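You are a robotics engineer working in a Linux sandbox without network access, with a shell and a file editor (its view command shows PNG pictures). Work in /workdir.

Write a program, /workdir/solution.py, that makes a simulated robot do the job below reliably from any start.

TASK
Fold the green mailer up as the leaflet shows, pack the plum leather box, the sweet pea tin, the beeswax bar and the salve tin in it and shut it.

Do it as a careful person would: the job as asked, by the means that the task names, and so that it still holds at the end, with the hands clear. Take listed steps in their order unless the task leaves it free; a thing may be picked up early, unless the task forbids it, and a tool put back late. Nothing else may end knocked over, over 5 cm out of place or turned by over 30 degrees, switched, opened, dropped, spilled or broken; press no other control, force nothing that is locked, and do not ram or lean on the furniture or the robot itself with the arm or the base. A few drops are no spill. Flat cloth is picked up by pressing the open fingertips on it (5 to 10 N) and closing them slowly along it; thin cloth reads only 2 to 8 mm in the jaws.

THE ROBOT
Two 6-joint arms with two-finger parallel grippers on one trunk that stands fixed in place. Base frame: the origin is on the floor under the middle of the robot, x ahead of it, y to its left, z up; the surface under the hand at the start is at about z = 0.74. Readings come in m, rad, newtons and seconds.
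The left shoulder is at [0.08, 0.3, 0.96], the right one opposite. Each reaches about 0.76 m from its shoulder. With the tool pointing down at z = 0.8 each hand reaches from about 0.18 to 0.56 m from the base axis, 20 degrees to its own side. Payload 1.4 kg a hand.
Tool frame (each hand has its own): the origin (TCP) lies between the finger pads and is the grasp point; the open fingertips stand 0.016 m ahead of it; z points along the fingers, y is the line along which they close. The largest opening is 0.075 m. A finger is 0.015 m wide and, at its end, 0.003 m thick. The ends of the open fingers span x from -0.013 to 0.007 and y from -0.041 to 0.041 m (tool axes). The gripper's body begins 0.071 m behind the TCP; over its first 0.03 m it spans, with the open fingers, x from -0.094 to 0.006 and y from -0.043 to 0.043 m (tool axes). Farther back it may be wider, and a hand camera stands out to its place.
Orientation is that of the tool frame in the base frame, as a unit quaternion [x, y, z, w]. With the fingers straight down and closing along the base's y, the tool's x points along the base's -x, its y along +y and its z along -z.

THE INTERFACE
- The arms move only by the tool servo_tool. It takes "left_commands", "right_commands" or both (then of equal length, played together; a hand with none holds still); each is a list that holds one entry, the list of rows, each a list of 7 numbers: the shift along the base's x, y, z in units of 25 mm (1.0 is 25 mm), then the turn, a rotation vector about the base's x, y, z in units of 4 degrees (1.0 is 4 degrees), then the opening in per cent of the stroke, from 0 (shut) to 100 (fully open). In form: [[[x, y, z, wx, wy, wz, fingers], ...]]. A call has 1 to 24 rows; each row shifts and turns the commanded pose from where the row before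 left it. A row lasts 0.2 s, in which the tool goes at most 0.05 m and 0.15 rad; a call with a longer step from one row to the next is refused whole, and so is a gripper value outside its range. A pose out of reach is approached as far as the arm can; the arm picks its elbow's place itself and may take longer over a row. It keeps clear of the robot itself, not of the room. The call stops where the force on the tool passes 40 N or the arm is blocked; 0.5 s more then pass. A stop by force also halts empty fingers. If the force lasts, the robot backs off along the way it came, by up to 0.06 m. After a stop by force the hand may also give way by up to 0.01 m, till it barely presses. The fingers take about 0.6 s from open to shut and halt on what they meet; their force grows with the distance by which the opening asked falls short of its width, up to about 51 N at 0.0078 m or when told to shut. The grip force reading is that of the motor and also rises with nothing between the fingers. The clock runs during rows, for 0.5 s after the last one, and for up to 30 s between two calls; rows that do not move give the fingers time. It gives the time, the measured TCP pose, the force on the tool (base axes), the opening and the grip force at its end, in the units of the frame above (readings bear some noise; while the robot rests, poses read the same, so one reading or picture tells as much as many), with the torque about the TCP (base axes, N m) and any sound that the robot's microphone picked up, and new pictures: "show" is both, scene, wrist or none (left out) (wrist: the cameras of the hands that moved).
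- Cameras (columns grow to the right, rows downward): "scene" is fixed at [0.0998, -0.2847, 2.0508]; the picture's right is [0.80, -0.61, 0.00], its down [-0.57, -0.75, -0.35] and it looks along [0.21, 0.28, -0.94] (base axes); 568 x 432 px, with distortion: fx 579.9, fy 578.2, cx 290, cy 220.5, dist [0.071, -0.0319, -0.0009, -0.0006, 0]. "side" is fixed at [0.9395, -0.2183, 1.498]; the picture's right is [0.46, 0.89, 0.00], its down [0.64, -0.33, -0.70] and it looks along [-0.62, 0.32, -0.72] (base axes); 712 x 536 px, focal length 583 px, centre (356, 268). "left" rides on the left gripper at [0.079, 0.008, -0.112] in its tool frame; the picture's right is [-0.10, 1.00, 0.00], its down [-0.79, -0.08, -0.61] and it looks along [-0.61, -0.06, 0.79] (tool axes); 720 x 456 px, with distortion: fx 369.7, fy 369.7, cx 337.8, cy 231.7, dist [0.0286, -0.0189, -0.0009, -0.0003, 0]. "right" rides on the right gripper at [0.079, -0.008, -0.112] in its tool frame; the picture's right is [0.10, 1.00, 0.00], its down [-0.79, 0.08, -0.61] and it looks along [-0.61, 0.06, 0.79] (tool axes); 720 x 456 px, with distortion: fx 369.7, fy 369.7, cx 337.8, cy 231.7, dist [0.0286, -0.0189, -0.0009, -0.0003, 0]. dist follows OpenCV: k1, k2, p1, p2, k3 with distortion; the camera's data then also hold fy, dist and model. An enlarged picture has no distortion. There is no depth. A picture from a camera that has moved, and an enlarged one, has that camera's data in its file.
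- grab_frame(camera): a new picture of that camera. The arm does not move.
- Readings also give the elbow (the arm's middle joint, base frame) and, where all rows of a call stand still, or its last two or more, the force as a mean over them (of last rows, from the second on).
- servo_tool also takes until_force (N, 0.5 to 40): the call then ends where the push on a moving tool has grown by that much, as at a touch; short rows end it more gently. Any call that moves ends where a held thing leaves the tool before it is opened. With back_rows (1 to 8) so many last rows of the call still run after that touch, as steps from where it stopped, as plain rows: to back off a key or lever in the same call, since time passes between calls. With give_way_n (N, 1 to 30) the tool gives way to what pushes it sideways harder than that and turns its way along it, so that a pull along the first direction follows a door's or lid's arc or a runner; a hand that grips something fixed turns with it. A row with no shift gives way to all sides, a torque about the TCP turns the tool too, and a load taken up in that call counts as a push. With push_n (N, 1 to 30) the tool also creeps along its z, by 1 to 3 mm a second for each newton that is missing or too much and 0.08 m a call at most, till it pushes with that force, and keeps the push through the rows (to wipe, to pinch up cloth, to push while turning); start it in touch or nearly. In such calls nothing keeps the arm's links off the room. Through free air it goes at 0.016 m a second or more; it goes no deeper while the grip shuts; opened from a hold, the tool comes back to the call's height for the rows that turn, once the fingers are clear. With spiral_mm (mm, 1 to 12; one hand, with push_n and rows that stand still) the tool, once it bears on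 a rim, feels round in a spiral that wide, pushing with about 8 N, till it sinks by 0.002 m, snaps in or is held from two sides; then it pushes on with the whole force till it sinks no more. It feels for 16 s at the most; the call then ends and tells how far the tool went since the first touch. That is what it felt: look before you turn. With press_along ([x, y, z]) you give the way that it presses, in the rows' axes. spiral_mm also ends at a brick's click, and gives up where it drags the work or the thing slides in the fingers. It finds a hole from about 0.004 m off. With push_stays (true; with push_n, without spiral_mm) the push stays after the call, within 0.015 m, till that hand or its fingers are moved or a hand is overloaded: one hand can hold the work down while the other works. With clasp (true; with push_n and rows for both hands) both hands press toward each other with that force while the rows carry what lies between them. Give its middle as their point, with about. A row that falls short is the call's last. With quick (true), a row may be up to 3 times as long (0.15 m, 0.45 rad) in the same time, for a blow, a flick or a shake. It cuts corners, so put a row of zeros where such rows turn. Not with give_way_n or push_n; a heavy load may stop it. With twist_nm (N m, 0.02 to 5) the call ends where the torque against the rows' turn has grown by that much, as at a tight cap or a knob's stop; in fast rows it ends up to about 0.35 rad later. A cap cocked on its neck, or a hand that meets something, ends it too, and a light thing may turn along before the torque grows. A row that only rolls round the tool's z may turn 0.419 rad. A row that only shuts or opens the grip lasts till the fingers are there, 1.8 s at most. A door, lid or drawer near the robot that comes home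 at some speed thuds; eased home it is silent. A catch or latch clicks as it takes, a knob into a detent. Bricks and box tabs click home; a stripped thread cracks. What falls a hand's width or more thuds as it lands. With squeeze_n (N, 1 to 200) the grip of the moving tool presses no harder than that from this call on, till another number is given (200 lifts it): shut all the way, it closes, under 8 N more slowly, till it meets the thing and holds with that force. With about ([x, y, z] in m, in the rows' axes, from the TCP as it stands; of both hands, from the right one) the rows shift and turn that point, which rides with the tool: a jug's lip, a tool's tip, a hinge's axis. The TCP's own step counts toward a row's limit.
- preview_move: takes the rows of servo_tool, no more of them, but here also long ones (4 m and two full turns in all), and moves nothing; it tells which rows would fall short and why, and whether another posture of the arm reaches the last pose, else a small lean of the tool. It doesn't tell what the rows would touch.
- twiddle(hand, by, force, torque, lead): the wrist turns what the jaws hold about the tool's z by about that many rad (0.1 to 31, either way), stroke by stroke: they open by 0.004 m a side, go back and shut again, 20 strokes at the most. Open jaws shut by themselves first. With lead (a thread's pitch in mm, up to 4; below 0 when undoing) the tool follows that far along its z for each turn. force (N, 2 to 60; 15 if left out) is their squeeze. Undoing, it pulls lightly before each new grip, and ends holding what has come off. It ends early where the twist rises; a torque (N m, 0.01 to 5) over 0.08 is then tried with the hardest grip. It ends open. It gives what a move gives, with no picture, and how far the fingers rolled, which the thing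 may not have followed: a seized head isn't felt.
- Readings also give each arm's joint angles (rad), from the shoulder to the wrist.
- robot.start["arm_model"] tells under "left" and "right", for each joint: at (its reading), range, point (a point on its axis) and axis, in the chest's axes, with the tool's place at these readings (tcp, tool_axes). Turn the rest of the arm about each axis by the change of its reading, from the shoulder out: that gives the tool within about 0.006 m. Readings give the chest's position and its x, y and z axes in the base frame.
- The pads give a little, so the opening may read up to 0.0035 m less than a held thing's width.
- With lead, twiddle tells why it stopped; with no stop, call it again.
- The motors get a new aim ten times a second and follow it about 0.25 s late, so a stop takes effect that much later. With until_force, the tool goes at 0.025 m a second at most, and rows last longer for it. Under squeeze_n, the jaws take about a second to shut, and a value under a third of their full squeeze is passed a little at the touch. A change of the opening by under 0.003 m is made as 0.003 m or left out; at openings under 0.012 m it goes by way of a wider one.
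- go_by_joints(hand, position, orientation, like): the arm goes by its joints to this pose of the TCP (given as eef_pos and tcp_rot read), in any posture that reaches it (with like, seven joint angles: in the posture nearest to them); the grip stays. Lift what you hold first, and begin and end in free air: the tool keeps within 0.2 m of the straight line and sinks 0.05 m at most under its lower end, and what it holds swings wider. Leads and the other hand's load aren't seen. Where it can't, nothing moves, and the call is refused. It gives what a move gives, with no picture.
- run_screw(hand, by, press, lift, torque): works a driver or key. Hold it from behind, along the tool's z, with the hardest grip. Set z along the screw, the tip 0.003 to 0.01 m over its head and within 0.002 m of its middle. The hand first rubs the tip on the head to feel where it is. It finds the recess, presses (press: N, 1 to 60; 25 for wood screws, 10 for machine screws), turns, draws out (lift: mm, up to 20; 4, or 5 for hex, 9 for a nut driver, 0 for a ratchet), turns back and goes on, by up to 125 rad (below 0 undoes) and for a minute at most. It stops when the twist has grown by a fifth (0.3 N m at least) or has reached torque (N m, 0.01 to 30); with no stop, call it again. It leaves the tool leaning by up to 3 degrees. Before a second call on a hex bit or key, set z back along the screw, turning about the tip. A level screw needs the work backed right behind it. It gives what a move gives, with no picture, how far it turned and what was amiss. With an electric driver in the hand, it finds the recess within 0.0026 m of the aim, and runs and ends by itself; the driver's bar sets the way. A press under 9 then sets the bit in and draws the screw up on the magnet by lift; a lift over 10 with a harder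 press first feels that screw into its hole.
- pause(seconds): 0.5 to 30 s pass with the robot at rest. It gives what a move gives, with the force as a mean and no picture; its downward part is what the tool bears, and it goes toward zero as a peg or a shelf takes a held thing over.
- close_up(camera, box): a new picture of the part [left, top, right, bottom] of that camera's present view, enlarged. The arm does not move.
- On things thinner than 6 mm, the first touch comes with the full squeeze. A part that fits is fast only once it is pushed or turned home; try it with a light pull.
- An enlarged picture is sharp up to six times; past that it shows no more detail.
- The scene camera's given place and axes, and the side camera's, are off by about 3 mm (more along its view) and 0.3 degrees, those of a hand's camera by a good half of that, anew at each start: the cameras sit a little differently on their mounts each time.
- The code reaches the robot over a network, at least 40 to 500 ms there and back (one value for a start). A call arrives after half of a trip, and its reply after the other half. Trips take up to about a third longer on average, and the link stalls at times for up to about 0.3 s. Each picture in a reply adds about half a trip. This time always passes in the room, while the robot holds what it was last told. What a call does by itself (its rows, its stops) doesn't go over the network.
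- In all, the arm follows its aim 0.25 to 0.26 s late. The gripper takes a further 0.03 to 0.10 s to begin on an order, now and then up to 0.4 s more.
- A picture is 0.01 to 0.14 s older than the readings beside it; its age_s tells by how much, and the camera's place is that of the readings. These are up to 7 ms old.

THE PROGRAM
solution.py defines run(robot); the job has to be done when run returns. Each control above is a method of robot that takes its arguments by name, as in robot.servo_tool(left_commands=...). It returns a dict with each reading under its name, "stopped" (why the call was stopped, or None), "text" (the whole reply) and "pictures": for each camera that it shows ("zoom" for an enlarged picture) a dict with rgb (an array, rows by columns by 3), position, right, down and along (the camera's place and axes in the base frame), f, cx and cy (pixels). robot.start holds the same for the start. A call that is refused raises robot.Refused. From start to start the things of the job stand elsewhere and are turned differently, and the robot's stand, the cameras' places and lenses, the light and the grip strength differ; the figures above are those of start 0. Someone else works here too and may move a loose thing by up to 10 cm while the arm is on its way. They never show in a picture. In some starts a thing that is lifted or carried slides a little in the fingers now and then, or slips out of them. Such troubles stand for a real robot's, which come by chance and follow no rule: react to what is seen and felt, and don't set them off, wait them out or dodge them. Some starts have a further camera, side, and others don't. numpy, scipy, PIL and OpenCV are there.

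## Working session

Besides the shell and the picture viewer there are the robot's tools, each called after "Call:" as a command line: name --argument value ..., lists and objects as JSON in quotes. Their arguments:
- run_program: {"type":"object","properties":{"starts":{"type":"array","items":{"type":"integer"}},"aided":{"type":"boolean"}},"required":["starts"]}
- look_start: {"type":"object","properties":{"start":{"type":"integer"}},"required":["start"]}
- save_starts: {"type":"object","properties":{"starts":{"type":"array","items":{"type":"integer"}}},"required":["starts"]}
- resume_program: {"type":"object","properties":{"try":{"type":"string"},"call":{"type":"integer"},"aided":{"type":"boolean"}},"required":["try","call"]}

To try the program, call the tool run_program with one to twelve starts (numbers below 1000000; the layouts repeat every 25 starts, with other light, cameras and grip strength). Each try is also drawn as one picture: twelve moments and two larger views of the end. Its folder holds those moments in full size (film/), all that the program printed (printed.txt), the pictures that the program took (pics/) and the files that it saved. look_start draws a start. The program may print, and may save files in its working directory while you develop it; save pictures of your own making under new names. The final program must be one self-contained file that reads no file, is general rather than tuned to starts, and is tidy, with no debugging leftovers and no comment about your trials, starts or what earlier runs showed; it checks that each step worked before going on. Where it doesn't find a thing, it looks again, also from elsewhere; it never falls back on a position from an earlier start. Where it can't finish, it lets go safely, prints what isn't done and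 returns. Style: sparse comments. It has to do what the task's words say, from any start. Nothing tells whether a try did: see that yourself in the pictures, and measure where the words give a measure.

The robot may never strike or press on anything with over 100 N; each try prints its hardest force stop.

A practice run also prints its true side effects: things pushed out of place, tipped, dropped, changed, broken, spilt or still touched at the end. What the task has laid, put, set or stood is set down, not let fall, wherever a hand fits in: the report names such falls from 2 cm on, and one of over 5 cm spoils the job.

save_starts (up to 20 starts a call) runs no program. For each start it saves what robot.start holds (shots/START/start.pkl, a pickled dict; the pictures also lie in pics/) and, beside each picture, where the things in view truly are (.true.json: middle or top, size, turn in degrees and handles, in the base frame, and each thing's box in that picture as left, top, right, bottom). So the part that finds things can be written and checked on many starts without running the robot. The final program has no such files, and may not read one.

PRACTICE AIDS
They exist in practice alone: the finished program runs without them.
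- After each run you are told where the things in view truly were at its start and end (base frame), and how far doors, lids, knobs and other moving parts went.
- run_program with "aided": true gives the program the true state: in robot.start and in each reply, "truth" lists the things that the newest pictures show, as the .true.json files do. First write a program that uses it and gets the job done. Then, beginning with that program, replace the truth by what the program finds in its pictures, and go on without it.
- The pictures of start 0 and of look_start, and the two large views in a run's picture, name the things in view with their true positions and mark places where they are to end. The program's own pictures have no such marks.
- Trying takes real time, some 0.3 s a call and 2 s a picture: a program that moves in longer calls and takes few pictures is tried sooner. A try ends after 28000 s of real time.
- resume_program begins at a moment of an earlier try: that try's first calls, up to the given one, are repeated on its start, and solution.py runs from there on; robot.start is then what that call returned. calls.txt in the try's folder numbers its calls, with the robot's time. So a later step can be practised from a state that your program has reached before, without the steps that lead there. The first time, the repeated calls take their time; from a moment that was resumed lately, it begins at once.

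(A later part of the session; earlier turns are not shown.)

```bash
cd /workdir && ls && wc -l src/* && cat src/h_lid.py
```

```text
__pycache__
back_cks.txt
blank.py
ca.py
cal1.pkl
cal1.py
cal2.py
cal3.pkl
cal3.py
cal4.py
cal5.py
cal6.py
cal7.py
calS.pkl
cf.py
cf2.py
cf3.py
cg.py
d2.py
d3.py
d4.py
d5.py
dev.py
dry.py
dry_a.txt
dry_b.txt
e1.py
e2.py
e3.py
e4.py
e5.py
ex2.py
exp.py
exp_049.py
exp_full.py
fa.pkl
fa.txt
fb.pkl
feas.py
feas.txt
feas_a.txt
feas_b.txt
feas_c.txt
feas_d.txt
fl.py
flow.py
fx1.py
fx2.py
fx3.py
fx4.py
fx5.py
fx6.py
fx7.py
fx8.py
geo.py
grip.py
ident.py
kin.py
last.sh
lg.sh
lidsim.py
log.txt
ls_truth.py
mk.sh
mkfinal.py
mont.py
o1
o2
old
p1.py
p2.py
p3.py
p4.py
pics
pk.pkl
pk.py
pk2.py
pk_a.txt
pk_b.txt
plate.py
pool.pkl
pp.py
rl.py
runs
s1.py
s2.py
s3.py
s4.py
s5.py
s6.py
s7.py
sh1.py
shots
sm.py
solution.py
src
start0
sub.py
t1.py
t1b.py
t2.py
t3.py
t4.py
t5.py
t6.py
t7.py
t8.py
t9.py
util.py
vfit.py
vis.py
vopt.py
vsim.py
why.py
   152 src/a_core.py
    90 src/b_model.py
   250 src/c_space.py
   361 src/d_view.py
   104 src/e_items.py
   206 src/e_motion.py
    82 src/f_sight.py
   634 src/g_work.py
   179 src/h_lid.py
   165 src/i_pack.py
   413 src/k_job.py
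   121 src/x_base.py
     9 src/z_run.txt
  2766 total


# Shutting: angles of the lid and the tuck, the tool's lean toward the robot, the push away from the robot and down.
LOWER = ((12, 68, -5, 0, 1.6), (28, 68, -8, 0, 1.8), (42, 68, -6, 0.5, 2))
TUCK_IN = ((47, 80, 0, 2, 2.4), (49, 96, 12, 3.5, 2.7), (51, 107, 18, 4.2, 2.8), (53, 114, 22, 4.2, 3), (66, 114, 28, 4, 2.8))
PRESS = ((72, 14), (82, 8))
LID_END, ON_TUCK = 0.2635, 0.048


class Lid(Work):
    """The strokes that fold the tuck and the wings and shut the lid."""

    def plan_tuck(self, hand, angle, lid):
        s, now = SIDE[hand], self.belief.angles
        states = [{'tuck': a, 'lid': np.interp(a, (max(40, now['tuck']), angle), (now['lid'], lid))} for a in steps(now['tuck'], angle, 13)]
        frames = np.array([self.belief.poses(state)['tuck'] for state in states])
        options, strokes = list(product(range(20, 86, 5), (1, -1), (24, 34), (45, 66))), []
        for slant, sign, along, across in options:
            z = -np.cos(rad(slant)) * EX - s * np.sin(rad(slant)) * EY
            path = frames @ by_tip(facing(z, sign * np.cross(EZ, z)), LID_END * EX + mm(along, s * across, 1.4))
            strokes.append([shifted(path[0], -0.06 * path[0][:3, 2]), *path[[0, *range(len(path))]]])
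        stations = [Station(self.room(hand), 0.044), Station(self.room(hand, None, ['tuck']), 0.044)]
        stations += [Station(self.room(hand, state, ['tuck']), 0.004) for state in states]
        best, worst = choose(hand, np.array(strokes), stations, [((slant - 50) / 20) ** 2 for slant, *_ in options])
        log('   tuck', hand, round(worst), options[best])
        if worst < TIGHT:
            entry, _, *path = strokes[best]
            plan = Plan(worst, hand, Aim(entry, 0.044), [Aim(T, 0) for T in path])
            plan.states = states
            return plan

    def fold_tuck(self, plan):
        """Pinch the tuck and turn it."""
        hand, (grip, *arc) = plan.hand, self.begin(plan)
        self.move({hand: [Aim(shifted(grip.T, -0.045 * grip.T[:3, 2]), rows=2), Aim(grip.T)]}, 0.015)
        self.move({hand: [Aim(grip.T, 0.015), Aim(grip.T, 0, rows=3)]}, rest=1, squeeze_n=40)
        self.move({hand: arc}, 0.012, 0.11, rest=1)
        self.report()
        self.creased('tuck', plan.states[-1]['tuck'] - 5)
        back = [aim for aim, state in zip(arc, plan.states[1:]) if state['tuck'] > self.belief.angles['tuck'] - 7][::-1]
        T = back[-1].T
        self.move({hand: back + [Aim(T, 0.03, rows=4), Aim(shifted(T, -0.06 * T[:3, 2]))]}, 0.018, 0.13, squeeze_n=200)

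    def plan_wing(self, hand):
        """One open finger swings the wing round, while the other passes behind the lid."""
        s, wing, now, gap = SIDE[hand], f'{hand} wing', self.belief.angles, 0.066
        angles = steps(min(now[wing], 90) - 1, 135, 14)
        states = [{wing: a, 'lid': now['lid'] + 8 * np.cos(rad(a)) * min((a - angles[0]) / 20, 1)} for a in angles]
        frames = [self.belief.poses(state)[wing] for state in states]
        points = [apply(frame, mm(192, s * 140, -3 * np.clip(np.cos(rad(a)) * 2, 0, 1))) for a, frame in zip(angles, frames)]
        points.insert(0, points[0] - 0.018 * frames[0][:3, 2])
        lid, options, strokes = self.belief.poses()['lid'][:3, :3], list(product(range(20, 61, 8), (0, -12, 12, 24))), []
        for slant, swing in options:
            R = lid @ rot(EX, s * rad(swing)) @ facing(-np.sin(rad(slant)) * EX - s * np.cos(rad(slant)) * EY, EX)
            strokes.append([by_tip(R, point, TIP + (0.005, np.sign(R[:, 1] @ lid[:, 2]) * gap / 2, 0)) for point in points])
        pushes = [1.15 * crease(wing, a, angles[0]) / 0.044 * frame[:3, 2] for a, frame in zip(angles, frames)]
        stations = [Station(self.room(hand), gap)] + [Station(self.room(hand, state, [wing]), gap, push) for state, push in zip(states, pushes)]
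        best, worst = choose(hand, np.array(strokes), stations, [((slant - 36) / 10) ** 2 + (swing / 8) ** 2 for slant, swing in options])
        log('   wing', hand, round(worst), options[best])
        if worst < TIGHT:
            entry, *path = strokes[best]
            return Plan(worst, hand, Aim(entry, gap), [Aim(T, gap, push) for T, push in zip(path, pushes)])

    def fold_wing(self, plan, gap):
        """Swing a wing round and squeeze it flat against the lid."""
        hand, path = plan.hand, self.begin(plan)
        self.move({hand: path[:1]}, 0.01)
        self.move({hand: path[1:]}, 0.007)
        self.report()
        T = path[-1].T
        self.move({hand: [Aim(T, 0.03, path[-1].push, 3), Aim(T, gap, rows=2)]}, rest=2, squeeze_n=200)
        self.report()
        self.move({hand: [Aim(T, plan.entry.gap, rows=3), Aim(shifted(T, 0.06 * SIDE[hand] * self.belief.M[:3, 1]))]}, 0.018)
        self.creased(f'{hand} wing', 158)

    def plan_backstop(self, hand):
        """The shut fingers set on the table with their straight edge along the back wall."""
        s, gap, options = SIDE[hand], 0.006, list(product((45, 50, 55, 60), (30, 40, 50, 60), (1, 4)))
        poses = self.belief.M @ np.array([by_tip(rot(EZ, -s * rad(swing)) @ rot(EX, -s * rad(lean)) @ DOWN, mm(74, s * y, 4.7)) for lean, y, swing in options])
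        strokes = np.stack([pose(p=self.belief.M[:3, :3] @ mm(22, s * 10, 25)) @ poses, poses], 1)
        stations = [Station(self.room(hand, alone=True), gap), Station(self.space(None, ['back', 'lid', 'floor', f'{hand} back ear', *SIDES[hand]]), gap, -CLAMP * EZ)]
        best, worst = choose(hand, strokes, stations, [((y - 30) / 10) ** 2 + swing / 2 for _, y, swing in options])
        log('   backstop', hand, round(worst), options[best])
        if worst < TIGHT:
            return Plan(worst, hand, Aim(strokes[best, 0], gap), [Aim(poses[best], gap)])

    def backstop(self, plan):
        hand, (aim,) = plan.hand, self.begin(plan)
        out = self.belief.M[:3, 0]
        self.move({hand: [Aim(shifted(aim.T, 0.008 * (out + EZ)))]}, 0.012)
        self.settle([hand], 0.003)
        self.touch({hand: [Aim(shifted(aim.T, 0.003 * EZ)), Aim(aim.T, push=-2 * EZ, rows=2), Aim(aim.T, push=-CLAMP * EZ)]})
        self.hold(hand, 0.025 * (out + EZ), 'back')

    def shutting(self, slope):
        """Moments of shutting: fold angles, the point between the fingertips, the jaws' line and opening, the push.

        While the lid is high, the tool leans toward the robot by up to this slope more."""
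        now, moments = self.belief.angles, []
        fallen = now['back'] - 90
        keys = [key for key in LOWER if key[0] > now['lid'] + fallen + 5] + [*TUCK_IN]
        for lid, tuck, lean, force, down in [(now['lid'] + fallen, now['tuck'], keys[0][2], 0, 1), *keys]:
            state, high = {'lid': lid - fallen, 'tuck': tuck}, np.interp(lid, (0, 44), (1, 0))
            frames, across = panel_poses(np.eye(4), {**now, **state}), rot(EY, -rad(lean + high * slope)) @ EX
            tip, normal = apply(frames['tuck'], (LID_END + ON_TUCK) * EX), frames['lid'][:3, 2]
            gap = min(max((frames['lid'][:3, 3] - tip) @ normal / (across @ normal), 0.03) + 0.04 * high, 0.073)
            moments.append((state, tip + gap / 2 * across, across, gap, (force, 0, -down)))
        state, middle, across, gap, _ = moments[0]
        moments.insert(0, (state, middle + mm(-10, 0, 36), across, gap, (0, 0, 0)))
        for lid, lean in PRESS:
            state, across = {'lid': lid - fallen, 'tuck': 166 - 0.85 * lid}, rot(EY, -rad(lean)) @ EX
            tip = apply(panel_poses(np.eye(4), {**now, **state})['lid'], (LID_END - 0.04) * EX)
            moments.append((state, tip - 0.035 * across, across, 0.07, (0, 0, -3.5)))
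        state, middle, across, gap, _ = moments[-1]
        return moments + [(state, middle + 0.09 * EZ, across, gap, (0, 0, 0))]

    def plan_shut(self, hand, slope):
        """One finger leads the lid down while the other bends the tuck in behind the front wall."""
        M, s, moments = self.belief.M, SIDE[hand], self.shutting(slope)
        options, strokes = list(product((-50, -35, -20, 0), (0, 10, 20, 30), (0, 10, 20), (1, -1))), []
        for y, first, last, sign in options:
            rolls = np.interp([state['lid'] for state, *_ in moments], (0, 50), (first, last))
            strokes.append([M @ by_tip(rot(across, -s * rad(roll)) @ facing(np.cross(EY, across), sign * EY), middle + mm(0, s * y, 0),
                                       TIP + (0.006 * s * sign * min(roll / 8, 1), 0, 0)) for (_, middle, across, _, _), roll in zip(moments, rolls)])
        stations = [Station(self.room(hand, state, alone=True), gap, M[:3, :3] @ push) for state, _, _, gap, push in moments]
        wish = [((y + 35) / 10) ** 2 + (first / 15) ** 2 + (last / 8) ** 2 + (slope / 15) ** 2 for y, first, last, _ in options]
        best, worst = choose(hand, np.array(strokes), stations, wish)
        log('   shut', hand, slope, round(worst), options[best], [round(1000 * station.gap) for station in stations])
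        if worst < TIGHT:
            entry, *path = (Aim(T, station.gap, station.push) for T, station in zip(strokes[best], stations))
            return Plan(worst + wish[best], hand, entry, path)

    def shut(self, plan):
        hand, (*path, off) = plan.hand, self.begin(plan)
        bending = len(path) - len(PRESS) - len(TUCK_IN) + 1
        self.move({hand: [Aim(shifted(path[0].T, 0.012 * EZ), path[0].gap)]}, 0.012)
        for fold in ('lid', 'tuck'):
            self.belief.loosen(fold, rad(30))
        self.move({hand: path[:bending]}, 0.008, 0.06)
        self.report()
        self.insist(hand, path[bending:-len(PRESS)])
        self.move({hand: path[-len(PRESS):]}, 0.008, 0.06)
        self.report()
        self.lift(hand, off.T)

    def insist(self, hand, path):
        """Follow a path aim by aim, each time making up for what the hand has been pushed off it."""
        lead = np.zeros(3)
        for k, aim in enumerate(path + path[-1:] * 2):
            self.move({hand: [Aim(shifted(aim.T, lead), aim.gap, aim.push)]}, 0.006, 0.05)
            miss = (aim.T - self.arms[hand].T)[:3, 3]
            lead = np.clip(lead + 0.8 * miss, -0.02, 0.02)
            log('      lead', (lead @ self.belief.M[:3, :3] * 1000).round(1))
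            self.report()
            if k >= len(path) - 1 and miss[2] > -0.005:
                return

    def lift(self, hand, off):
        """Ease a hand off the lid."""
        T = self.arms[hand].aim.T
        self.move({hand: [Aim(T, push=-2 * EZ, rows=2), Aim(between(T, off, 0.3), rows=4), Aim(off)]}, 0.012)

    def plan_press(self, hand):
        """The open fingertips on the front of the lid, once the tuck is in."""
        lid, options = self.belief.poses()['lid'], list(product(HOLDING, (25, 0, 50)))
        points = [(apply(lid, mm(232, y * SIDE[hand], -45)), apply(self.belief.M, mm(-32, y * SIDE[hand], 71))) for _, y in options]
        strokes = np.array([[by_tip(self.belief.M[:3, :3] @ R, point) for point in pair] for (R, _), pair in zip(options, points)])
        stations = [Station(self.room(hand, alone=True), 0.03), Station(self.room(hand, None, PANELS, True), 0.03, -CLAMP * EZ)]
        best, worst = choose(hand, strokes, stations, [50 * (1 + R[2, 2]) + abs(y - 25) / 10 for R, y in options])
        if worst < TIGHT:
            return Plan(worst, hand, Aim(strokes[best, 0], 0.03), [Aim(T, 0.03) for T in strokes[best]])

    def press(self, plan, force):
        hand, (above, down) = plan.hand, self.begin(plan)
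        self.move({hand: [Aim(between(above.T, down.T, 0.4))]}, 0.012)
        self.touch({hand: [Aim(down.T, push=-3 * EZ)]})
        self.move({hand: [Aim(down.T, push=-force * EZ, rows=4)]}, rest=2)
        self.report()
        self.lift(hand, above.T)
```

```bash
cd /workdir && cat src/k_job.py
```

```text
TRIES, SETBACKS = 5, 12
NUDGES = mm((8, 0, 0), (-8, 0, 0), (18, 0, 0), (0, 25, 0), (0, -25, 0))


class Job(Packer):
    """Chooses each step from what is seen of the mailer and the items, so that one that failed is taken again."""

    def __init__(self, robot):
        super().__init__(robot)
        self.goal, self.astray, self.checked, self.stuck = None, False, False, set()

    def find_mailer(self, views):
        belief = self.belief
        belief.set('place', (0.38, 0, 0), belief.first[belief.at['place']])
        if belief.search(views, 0.208, rad(45)) < 0.4:
            return False
        seen, found = sum(belief.fit(views).values())
        return found > max(40, 0.5 * seen)

    def lookouts(self, turn, lean, height, aside):
        """Clear poses from which the hands' cameras see the blank."""
        middle, space, aims = apply(self.belief.M, (0.03, 0, 0)), self.space(), {}
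        for hand, s in SIDE.items():
            R = rot(EZ, -s * rad(turn)) @ DOWN @ rot(EY, rad(lean[0])) @ rot(EX, s * rad(lean[1]))
            wanted = middle + 0.11 * R[:, 0] * (1, 1, 0) + (0, s * aside, height)
            offsets = np.array(list(product(steps(-0.1, 0.1, 0.025), s * steps(0, 0.12, 0.03), (0, 0.03))))
            T = pose(R, wanted + offsets)
            cost = space.cost(hand, T, SPAN, 0.012) + 1e3 * (s * (T[:, 1, 3] - middle[1] / 2) < 0.12)
            aims[hand] = Aim(T[(cost + 100 * np.linalg.norm(offsets, axis=1)).argmin()], SPAN)
            space = space.beside(hand, aims[hand].T, SPAN)
        return aims

    def survey(self):
        """Find the blank and the items, and learn the arms' offsets by looking at the blank from several sides."""
        pictures = {camera: self.call('grab_frame', camera=camera)['pictures'][camera] if self.fixed else picture
                    for camera, picture in self.robot.start['pictures'].items()}
        self.fixed = {camera: self.view(camera, picture) for camera, picture in pictures.items() if camera not in HANDS}
        views = list(self.fixed.values())
        if not self.find_mailer(views if self.tries['find the mailer'] > 1 else [self.fixed['scene']]):
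            aside = self.tries['find the mailer'] % 2 * 0.1 * EY
            self.move({hand: [Aim(shifted(arm.T, 0.03 * EZ)), Aim(shifted(PARKED[hand].T, SIDE[hand] * aside))] for hand, arm in self.arms.items()})
            return
        self.belief.fit([self.view(camera, picture) for camera, picture in pictures.items() if camera != 'scene'])
        self.home, self.edge = self.belief.M[:3, 3], self.outline()[:, 0].min() - 0.015
        for arm in self.arms.values():
            arm.aim = Aim(arm.T, STROKE)
        for lookout in ((100, (10, 10), 0.1, 0.06), (30, (0, -14), 0.13, 0.08), (85, (-12, 0), 0.08, 0.03)):
            self.arrange(self.lookouts(*lookout))
            views += self.look(HANDS)[0]
        for view in views:
            self.belief.aim(view)
        self.seek(views)

    def in_the_way(self, goal):
        room = self.crowding(np.concatenate([apply(T, ITEMS[name].rim) for name, (T, _) in self.things.items()]), goal)
        return [name for name, part in zip(self.things, np.split(room, len(self.things))) if part.min() < 0.008]

    def choose_place(self):
        """Where to fold: within easy reach, on the table, short of the leaflet and with few items in the way."""
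        places = []
        for x, y, turn in product(steps(0.38, 0.42, 0.01), steps(-0.11, 0.11, 0.02), (0, -4, 4)):
            beyond = max(self.edge + 0.119 - x, x - self.home[0] - 0.088, abs(y - self.home[1]) - 0.1, 0)
            cost = ((x - 0.39) / 0.015) ** 2 + (y / 0.06) ** 2 + (turn / 3) ** 2 + (beyond / 0.002) ** 2
            places.append((cost, pose(rot(EZ, rad(55 * y - 3 * np.sign(y) + turn)), (x, y, TABLE_Z))))
        least = min(cost for cost, _ in places)
        places = [(cost + sum(30 if name in self.stuck else 6 for name in self.in_the_way(M)), M) for cost, M in places if cost < least + 12]
        return min(places, key=itemgetter(0))[1]

    def clearing(self, goal):
        for name in self.in_the_way(goal):
            if name not in self.stuck:
                return f'move the {name} aside', lambda: self.clear(name, goal)

    def nearer(self, name):
        """The free hands, the one nearer to this item first."""
        return sorted((hand for hand in HANDS if not self.grips(hand)), key=lambda hand: -SIDE[hand] * self.things[name][0][1, 3])

    def clear(self, name, goal):
        plan = cheapest((self.plan_fetch(hand, name, goal) for hand in self.nearer(name)), 40)
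        if plan:
            self.carry(plan, name)
        else:
            self.stuck.add(name)
            self.goal = self.choose_place()

    def plan_wall(self, hand, wall, angles, goal=None):
        """A hoist of a wall by this hand's ear to one of these angles; on the way, the mailer is dragged to the goal."""
        M, now, plans = self.belief.M, self.belief.angles[wall], []
        for angle in angles:
            states = [{wall: a} for a in steps(now, angle if goal is None else 35, 12)]
            if goal is not None:
                states += [{wall: 35, 'floor': between(M, goal, share)} for share in (0.25, 0.5, 0.75)]
                states += [{wall: a, 'floor': goal} for a in [*steps(35, angle, 12)] + [angle, angle - 15, 34] * (wall == 'back')]
            plans.append(dearer(self.plan_hoist(hand, wall, states), 2 * (angles[0] - angle)))
            if plans[-1] and plans[-1].cost < 25:
                break
        return cheapest(plans)

    def turn_wall(self, wall, angles, goal=None):
        """Pry one of a wall's ears up, take it by both edges and turn the wall by it."""
        def plans():
            for hand in sorted(HANDS, key=lambda hand: -SIDE[hand] * self.belief.M[1, 3]):
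                plan, ear = self.plan_wall(hand, wall, angles, goal), f'{hand} {wall} ear'
                if plan and self.belief.angles[ear] < 9:
                    plan = dearer(self.plan_pry(hand, wall), plan.cost + 15)
                yield dearer(plan, 20 * self.tries[ear] + 25 * (wall == 'front' and SIDE[hand] * self.belief.M[1, 3] < 0))

        plan = best_plan(plans(), f'{wall} wall', 30)
        hand, ear = plan.hand, f'{plan.hand} {wall} ear'
        self.tries[ear] += 1
        if self.belief.angles[ear] < 9:
            self.pry(plan, ear)
            self.creased(ear, 40)
            self.review(ear)
            if self.belief.angles[ear] < 9:
                self.watch_for_items(apply(self.belief.poses()[ear], PANELS[ear].spots.mean(0)))
                raise Failure('the ear did not rise')
            plan = best_plan([self.plan_wall(hand, wall, angles, goal)], 'ear')
        self.hoist(plan)
        return ear, max(state[wall] for state in plan.states)

    def watch_for_items(self, point):
        """See whether an item has been put where a finger was to go."""
        views = [*map(self.grab, HANDS), *self.zooms(point, 0.14)]
        for name, (T, _) in list(self.things.items()):
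            if np.linalg.norm(T[:3, 3] - point) < 0.2:
                self.spot(name, views, pose(p=(*point[:2], T[2, 3])), 0.1, SURE)

    def start_back(self):
        ear, angle = self.turn_wall('back', (69, 65, 55, 45), self.goal)
        self.let_go()
        self.belief.put(self.goal, 0.006)
        self.creased('back', angle - 10)
        self.review('back', ear)

    def plan_back(self, hand, first, high):
        """The shut fingers reach in under a wing and lead the lid over; they move up the wing, as this side of the blank lifts."""
        wing, angles = f'{hand} wing', [*steps(min(self.belief.angles['back'], 100) - 1, 118, 12), 124, 128, 131, 140, 150]
        spots = [mm(np.interp(a, (25, 55, 88, 118, 124, 131), (first, high, high - 3, 180, 160, 121)),
                    SIDE[hand] * np.interp(a, (25, 55, 90, 131), (112, 104, 97, 70)), 0) for a in angles]
        states = [{'back': a, wing: max(self.belief.angles[wing], np.interp(a, (23, 33, 60, 90), (5, 10, 10, 0)))} for a in angles]
        return self.plan_push(hand, ('back', wing, 'lid', 'tuck'), spots, states, SIDES[OTHER[hand]][::2], 16, self.under_wing, 1.7 * TIGHT)

    def fold_back(self):
        """Fold the back wall far over, so that it springs back to upright."""
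        low = self.belief.angles['back'] < 40
        plans = (dearer(self.plan_back(hand, *spot), extra + 40 * low * self.tries[hand + ' lid push'])
                 for *spot, extra in ((208, 226, 0), (200, 218, 20)) for hand in HANDS)
        plan = best_plan(plans, 'lid', 85)
        self.tries[plan.hand + ' lid push'] += 1
        self.push(plan)
        self.review('back', 'lid', 'left back ear', 'right back ear', f'{plan.hand} wing')

    def start_front(self):
        M = self.belief.M
        goal = shifted(M, (0.393 - M[0, 3]) * EX) if M[0, 3] < 0.38 else None
        ear, angle = self.turn_wall('front', (55, 48, 41), goal)
        if goal is not None:
            self.belief.put(goal, 0.006)
        self.belief.set('front', rad(angle - 4), rad(6))
        self.review('front', ear)

    def stand_front(self):
        hands = [hand for hand in HANDS if not self.grips(hand)]
        self.grip_front(best_plan((dearer(self.plan_grip(hand), self.belief.angles[f'{hand} front ear']) for hand in hands), 'front wall'))
        self.astray = False
        self.belief.loosen('place', (0.006, 0.006, 0.03))
        self.review(None, 'left front ear', 'right front ear')
        if np.any(np.greater(distance(self.belief.M, self.goal), (0.012, rad(4)))):
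            self.slide(self.goal)

    def fold_ear(self, hand, wall):
        ear = f'{hand} {wall} ear'
        states = [{ear: a} for a in steps(self.belief.angles[ear] - 1, 158, 15)]
        spots = [mm(x, SIDE[hand] * y, 0) for x, y in {'front': ((-104, 150), (-112, 155), (-95, 145)), 'back': ((93, 150), (104, 155), (88, 142))}[wall]]
        self.push(best_plan((self.plan_push(hand, (ear,), spot, states) for spot in spots), ear, 50))
        self.review(ear, wall)

    def raise_back(self, hand):
        states = [{'back': a} for a in steps(self.belief.angles['back'] - 3, 95, 8)]
        spots = [mm(x, SIDE[hand] * y, 0) for x, y in ((205, 104), (230, 104), (250, 85), (185, 102))]
        self.push(best_plan((self.plan_push(hand, (f'{hand} wing', 'lid'), spot, states) for spot in spots), 'lid', 25))
        self.review('back', 'lid')

    def brace(self, hand):
        self.bridge(best_plan([self.plan_bridge(hand)], 'ears'))
        self.review()
        for _ in range(3):
            front, back = itemgetter('front', 'back')(self.belief.angles)
            if front > 86.3 and 86.5 < back < 90.5:
                break
            self.draw_walls(*np.clip((88 - front, 88.2 - back), -4, 6))
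            self.review()

    def lift_side(self, hand):
        outer, *others = SIDES[hand]
        self.pry(best_plan([self.plan_flap(hand)], 'side'), outer)
        self.creased(outer, 56)
        self.review(outer, *others)
        if self.belief.angles[outer] < 12:
            self.watch_for_items(apply(self.belief.M, (0, 0.27 * SIDE[hand], 0)))

    def fold_side(self, hand):
        self.roll_side(best_plan([self.plan_side(hand)], 'side'))
        if self.holding == hand:
            self.review(None, 'front', 'back')
        else:
            self.belief.loosen('place', (0.004, 0.004, 0.02))
            self.look(folds=SIDES[hand])

    def shift_box(self, goal):
        if self.grip not in ('front', 'side'):
            self.grip_side(next(hand for hand in HANDS if SIDES[hand][0] in self.belief.locked))
        self.slide(goal)

    def nudge_box(self):
        self.astray = False
        self.shift_box(shifted(self.goal, NUDGES[(self.tries['shift the mailer'] - 1) % len(NUDGES)]))

    def centre_box(self):
        """Slide the box to the middle, as far as the items beside it allow."""
        self.goal = BOX_PLACE
        for share in (1, 0.75, 0.5, 0.25):
            goal = between(self.belief.M, BOX_PLACE, share)
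            if all(abs(T[1, 3] - goal[1, 3]) > 0.21 or (goal - self.belief.M)[1, 3] * T[1, 3] < 0
                   for name, (T, _) in self.things.items() if name not in self.packed):
                shift, turn = distance(self.belief.M, goal)
                return self.shift_box(goal) if shift > 0.012 or turn > rad(4) else None

    def packing_plans(self, names):
        """Plans that pack an item, then those that bring one nearer, then those that pack one with the farther hand."""
        for planner, extra, which in ((self.plan_pack, 0, 0), (self.plan_fetch, 25, 0), (self.plan_pack, 0, 1)):
            for name in names:
                plan = dearer(planner(self.nearer(name)[which], name), extra + 40 * bool(extra) * self.tries['fetch ' + name])
                if plan:
                    plan.item = name
                    yield plan
                    if plan.cost < 30 + extra:
                        return

    def pack(self):
        """Carry an item; where no hand can get at one, slide the box away from it."""
        self.let_go()
        names, M = [name for name in ITEMS if name not in self.packed], self.belief.M
        plan = cheapest(self.packing_plans(names), 0)
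        if plan:
            self.tries['fetch ' + plan.item] += not plan.boxed
            self.checked = False
            return self.carry(plan, plan.item)
        T = inv(M) @ self.things[names[0]][0]
        if np.all(np.abs(T[:2, 3]) < (0.06, 0.1)):
            self.packed[names[0]] = T
        else:
            self.shift_box(shifted(M, -0.04 * np.sign(T[1, 3]) * EY))

    def check_contents(self):
        self.arrange(PARKED)
        views, _ = self.look()
        unseen = [name for name in ITEMS if not self.spot(name, views, self.things[name][0], 0.03, LIKELY)]
        views = self.tiles() if unseen else ()
        for name in unseen:
            self.spot(name, views, pose(p=(0.45, 0, TABLE_Z + ITEMS[name].half[2])), (0.3, 0.53), SURE + 0.03)
        self.checked = True

    def crease_tuck(self):
        hand = HANDS[1 - self.tries['fold the tuck'] % 2]
        self.grip_side(OTHER[hand])
        plans = (dearer(self.plan_tuck(hand, angle, lid), 4 * (114 - angle)) for angle, lid in ((114, -18), (110, -17), (104, -17), (96, -20)))
        self.fold_tuck(best_plan(plans, 'tuck', 30))
        self.review('tuck', 'lid')

    def crease_wing(self, hand):
        self.grip_side(OTHER[hand])
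        self.fold_wing(best_plan([self.plan_wing(hand)], 'wing'), 0.019 - 0.003 * self.tries[f'fold the {hand} wing'])
        self.review(f'{hand} wing', 'lid')

    def shut_lid(self):
        if self.grip != 'back':
            self.let_go()
            self.backstop(best_plan((dearer(self.plan_backstop(hand), 10 * self.tries[hand + ' backstop']) for hand in HANDS), 'back wall', 0))
            self.tries[self.holding + ' backstop'] += 1
        self.shut(best_plan((self.plan_shut(OTHER[self.holding], slope) for slope in (15, 25, 35)), 'lid', 0))
        self.belief.set('lid', rad(75), rad(20))
        self.belief.set('tuck', rad(100), rad(15))
        self.review('lid')
        if self.belief.angles['lid'] < 66:
            self.belief.set('tuck', rad(56), rad(15))
            self.review('tuck', 'lid')

    def press_lid(self):
        self.press(best_plan((self.plan_press(hand) for hand in HANDS if not self.grips(hand)), 'lid'), 8 + 4 * self.tries['press the lid home'])
        self.belief.set('lid', rad(88), rad(5))
        self.belief.set('tuck', rad(92), rad(5))
        self.review('lid')

    def stand_back(self):
        self.arrange(PARKED)
        self.review('lid', 'tuck')

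    def folding(self):
        angles, locked = self.belief.angles, len(self.belief.locked)
        if self.grip == 'front' and angles['front'] < 75 or self.grip == 'ears' and min(angles['front'], angles['back']) < 84:
            return 'take a new hold', lambda: (self.let_go(), self.review('front', 'back'))
        if not locked and self.grip not in ('front', 'ears'):
            if angles['front'] > 30:
                return 'stand the front wall up', self.stand_front
            self.goal = self.choose_place() if self.goal is None else self.goal
            shift, turn = distance(self.belief.M, self.goal)
            again = shift > 0.016 or turn > rad(7) or angles['back'] < 20
            if angles['back'] < 10 or angles['back'] < 40 and again and self.tries['start the back wall'] < 2 + self.tries['fold the back wall']:
                return self.clearing(self.goal) or ('start the back wall', self.start_back)
            if angles['back'] < 80 - 8 * self.tries['fold the back wall']:
                return 'fold the back wall', self.fold_back
            return self.clearing(self.belief.M) or ('start the front wall', self.start_front)
        if self.astray and self.grip != 'ears':
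            return 'shift the mailer', self.nudge_box
        if locked == 6:
            return None
        if not self.grip:
            return 'hold the box', lambda: self.grip_side(next(hand for hand in HANDS if SIDES[hand][0] in self.belief.locked))
        hand = OTHER[self.holding]
        for wall in ('front', 'back'):
            if angles[f'{hand} {wall} ear'] < 76 - 6 * self.tries[f'fold the {hand} {wall} ear']:
                return f'fold the {hand} {wall} ear', lambda: self.fold_ear(hand, wall)
        if self.grip == 'front':
            if angles['back'] < 68:
                return 'raise the back wall', lambda: self.raise_back(hand)
            return 'brace the walls', lambda: self.brace(hand)
        if angles[f'{hand} outer'] < 12:
            return self.clearing(self.belief.M) or (f'lift the {hand} side', lambda: self.lift_side(hand))
        return f'fold the {hand} side', lambda: self.fold_side(hand)

    def packing(self):
        if not self.tries['centre the box']:
            return 'centre the box', self.centre_box
        if len(self.packed) < len(ITEMS):
            return f'pack item {len(self.packed) + 1} of {len(ITEMS)}', self.pack
        if not self.checked:
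            return 'check the contents', self.check_contents
        if not self.tries['centre the packed box']:
            return 'centre the packed box', self.centre_box

    def closing(self):
        angles = self.belief.angles
        lid = angles['lid'] + angles['back'] - 90
        if lid < 25:
            if angles['tuck'] < 48 - 6 * self.tries['fold the tuck']:
                return 'fold the tuck', self.crease_tuck
            for hand in sorted(HANDS, key=self.grips):
                if angles[f'{hand} wing'] < 77:
                    return f'fold the {hand} wing', lambda: self.crease_wing(hand)
        if lid < 66:
            return 'shut the lid', self.shut_lid
        if lid < 88 - self.tries['press the lid home'] or not self.tries['press the lid home']:
            return 'press the lid home', self.press_lid
        if self.holding or any(distance(arm.aim.T, PARKED[hand].T)[0] > 0.02 for hand, arm in self.arms.items()):
            return 'take the hands away', self.stand_back

    def next_step(self):
        if self.home is None:
            return 'find the mailer', self.survey
        for name in ITEMS:
            if name not in self.things:
                return f'find the {name}', self.seek
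        return self.folding() or self.packing() or self.closing()

    def withdraw(self, hand):
        """Take a hand off whatever it may touch."""
        aim, other = self.arms[hand].aim, self.arms[OTHER[hand]].aim
        if aim.gap < 0.005 and self.arms[hand].gap > 0.002:
            self.move({hand: [Aim(aim.T, min(self.arms[hand].gap + 0.02, STROKE), rows=3)]})
        gap, space = self.arms[hand].aim.gap, self.space().beside(OTHER[hand], other.T, other.gap, other.push)
        if aim.push.any() or space.cost(hand, aim.T[None], gap, 0.006)[0] > 30:
            self.move({hand: [Aim(aim.T), Aim(self.way_off(hand, aim.T, gap, space))]}, 0.012)

    def recover(self, failure):
        self.cargo.clear()
        stalled = isinstance(failure, NoPlan)
        if any(self.belief.doubt(fold) > rad(12) for fold in FOLDS):
            self.review()
        if self.holding and (self.grip not in ('front', 'ears', 'side') or stalled and self.grip == 'ears' or not self.arms[self.holding].aim.push.any()):
            self.let_go()
        for hand in HANDS:
            if hand != self.holding:
                self.withdraw(hand)
        self.astray |= stalled
        self.belief.loosen('place', (0.004, 0.004, 0.02))
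        self.review(None, *set(FOLDS) - self.belief.locked)

    def give_up(self):
        for step in (self.let_go, *(partial(self.withdraw, hand) for hand in HANDS), partial(self.arrange, PARKED)):
            with suppress(Exception):
                step()

    def work(self):
        """Returns the step that could not be done, or None."""
        setbacks = 0
        for what, step in iter(self.next_step, None):
            setbacks += self.tries[what] > 0
            self.tries[what] += 1
            if self.tries[what] > TRIES or setbacks > SETBACKS:
                self.give_up()
                return what
            self.announce(what)
            try:
                step()
            except Exception as failure:
                print(f'Could not {what} at this try: {failure}')
                self.trouble(failure)
                with suppress(Exception):
                    self.recover(failure)
```

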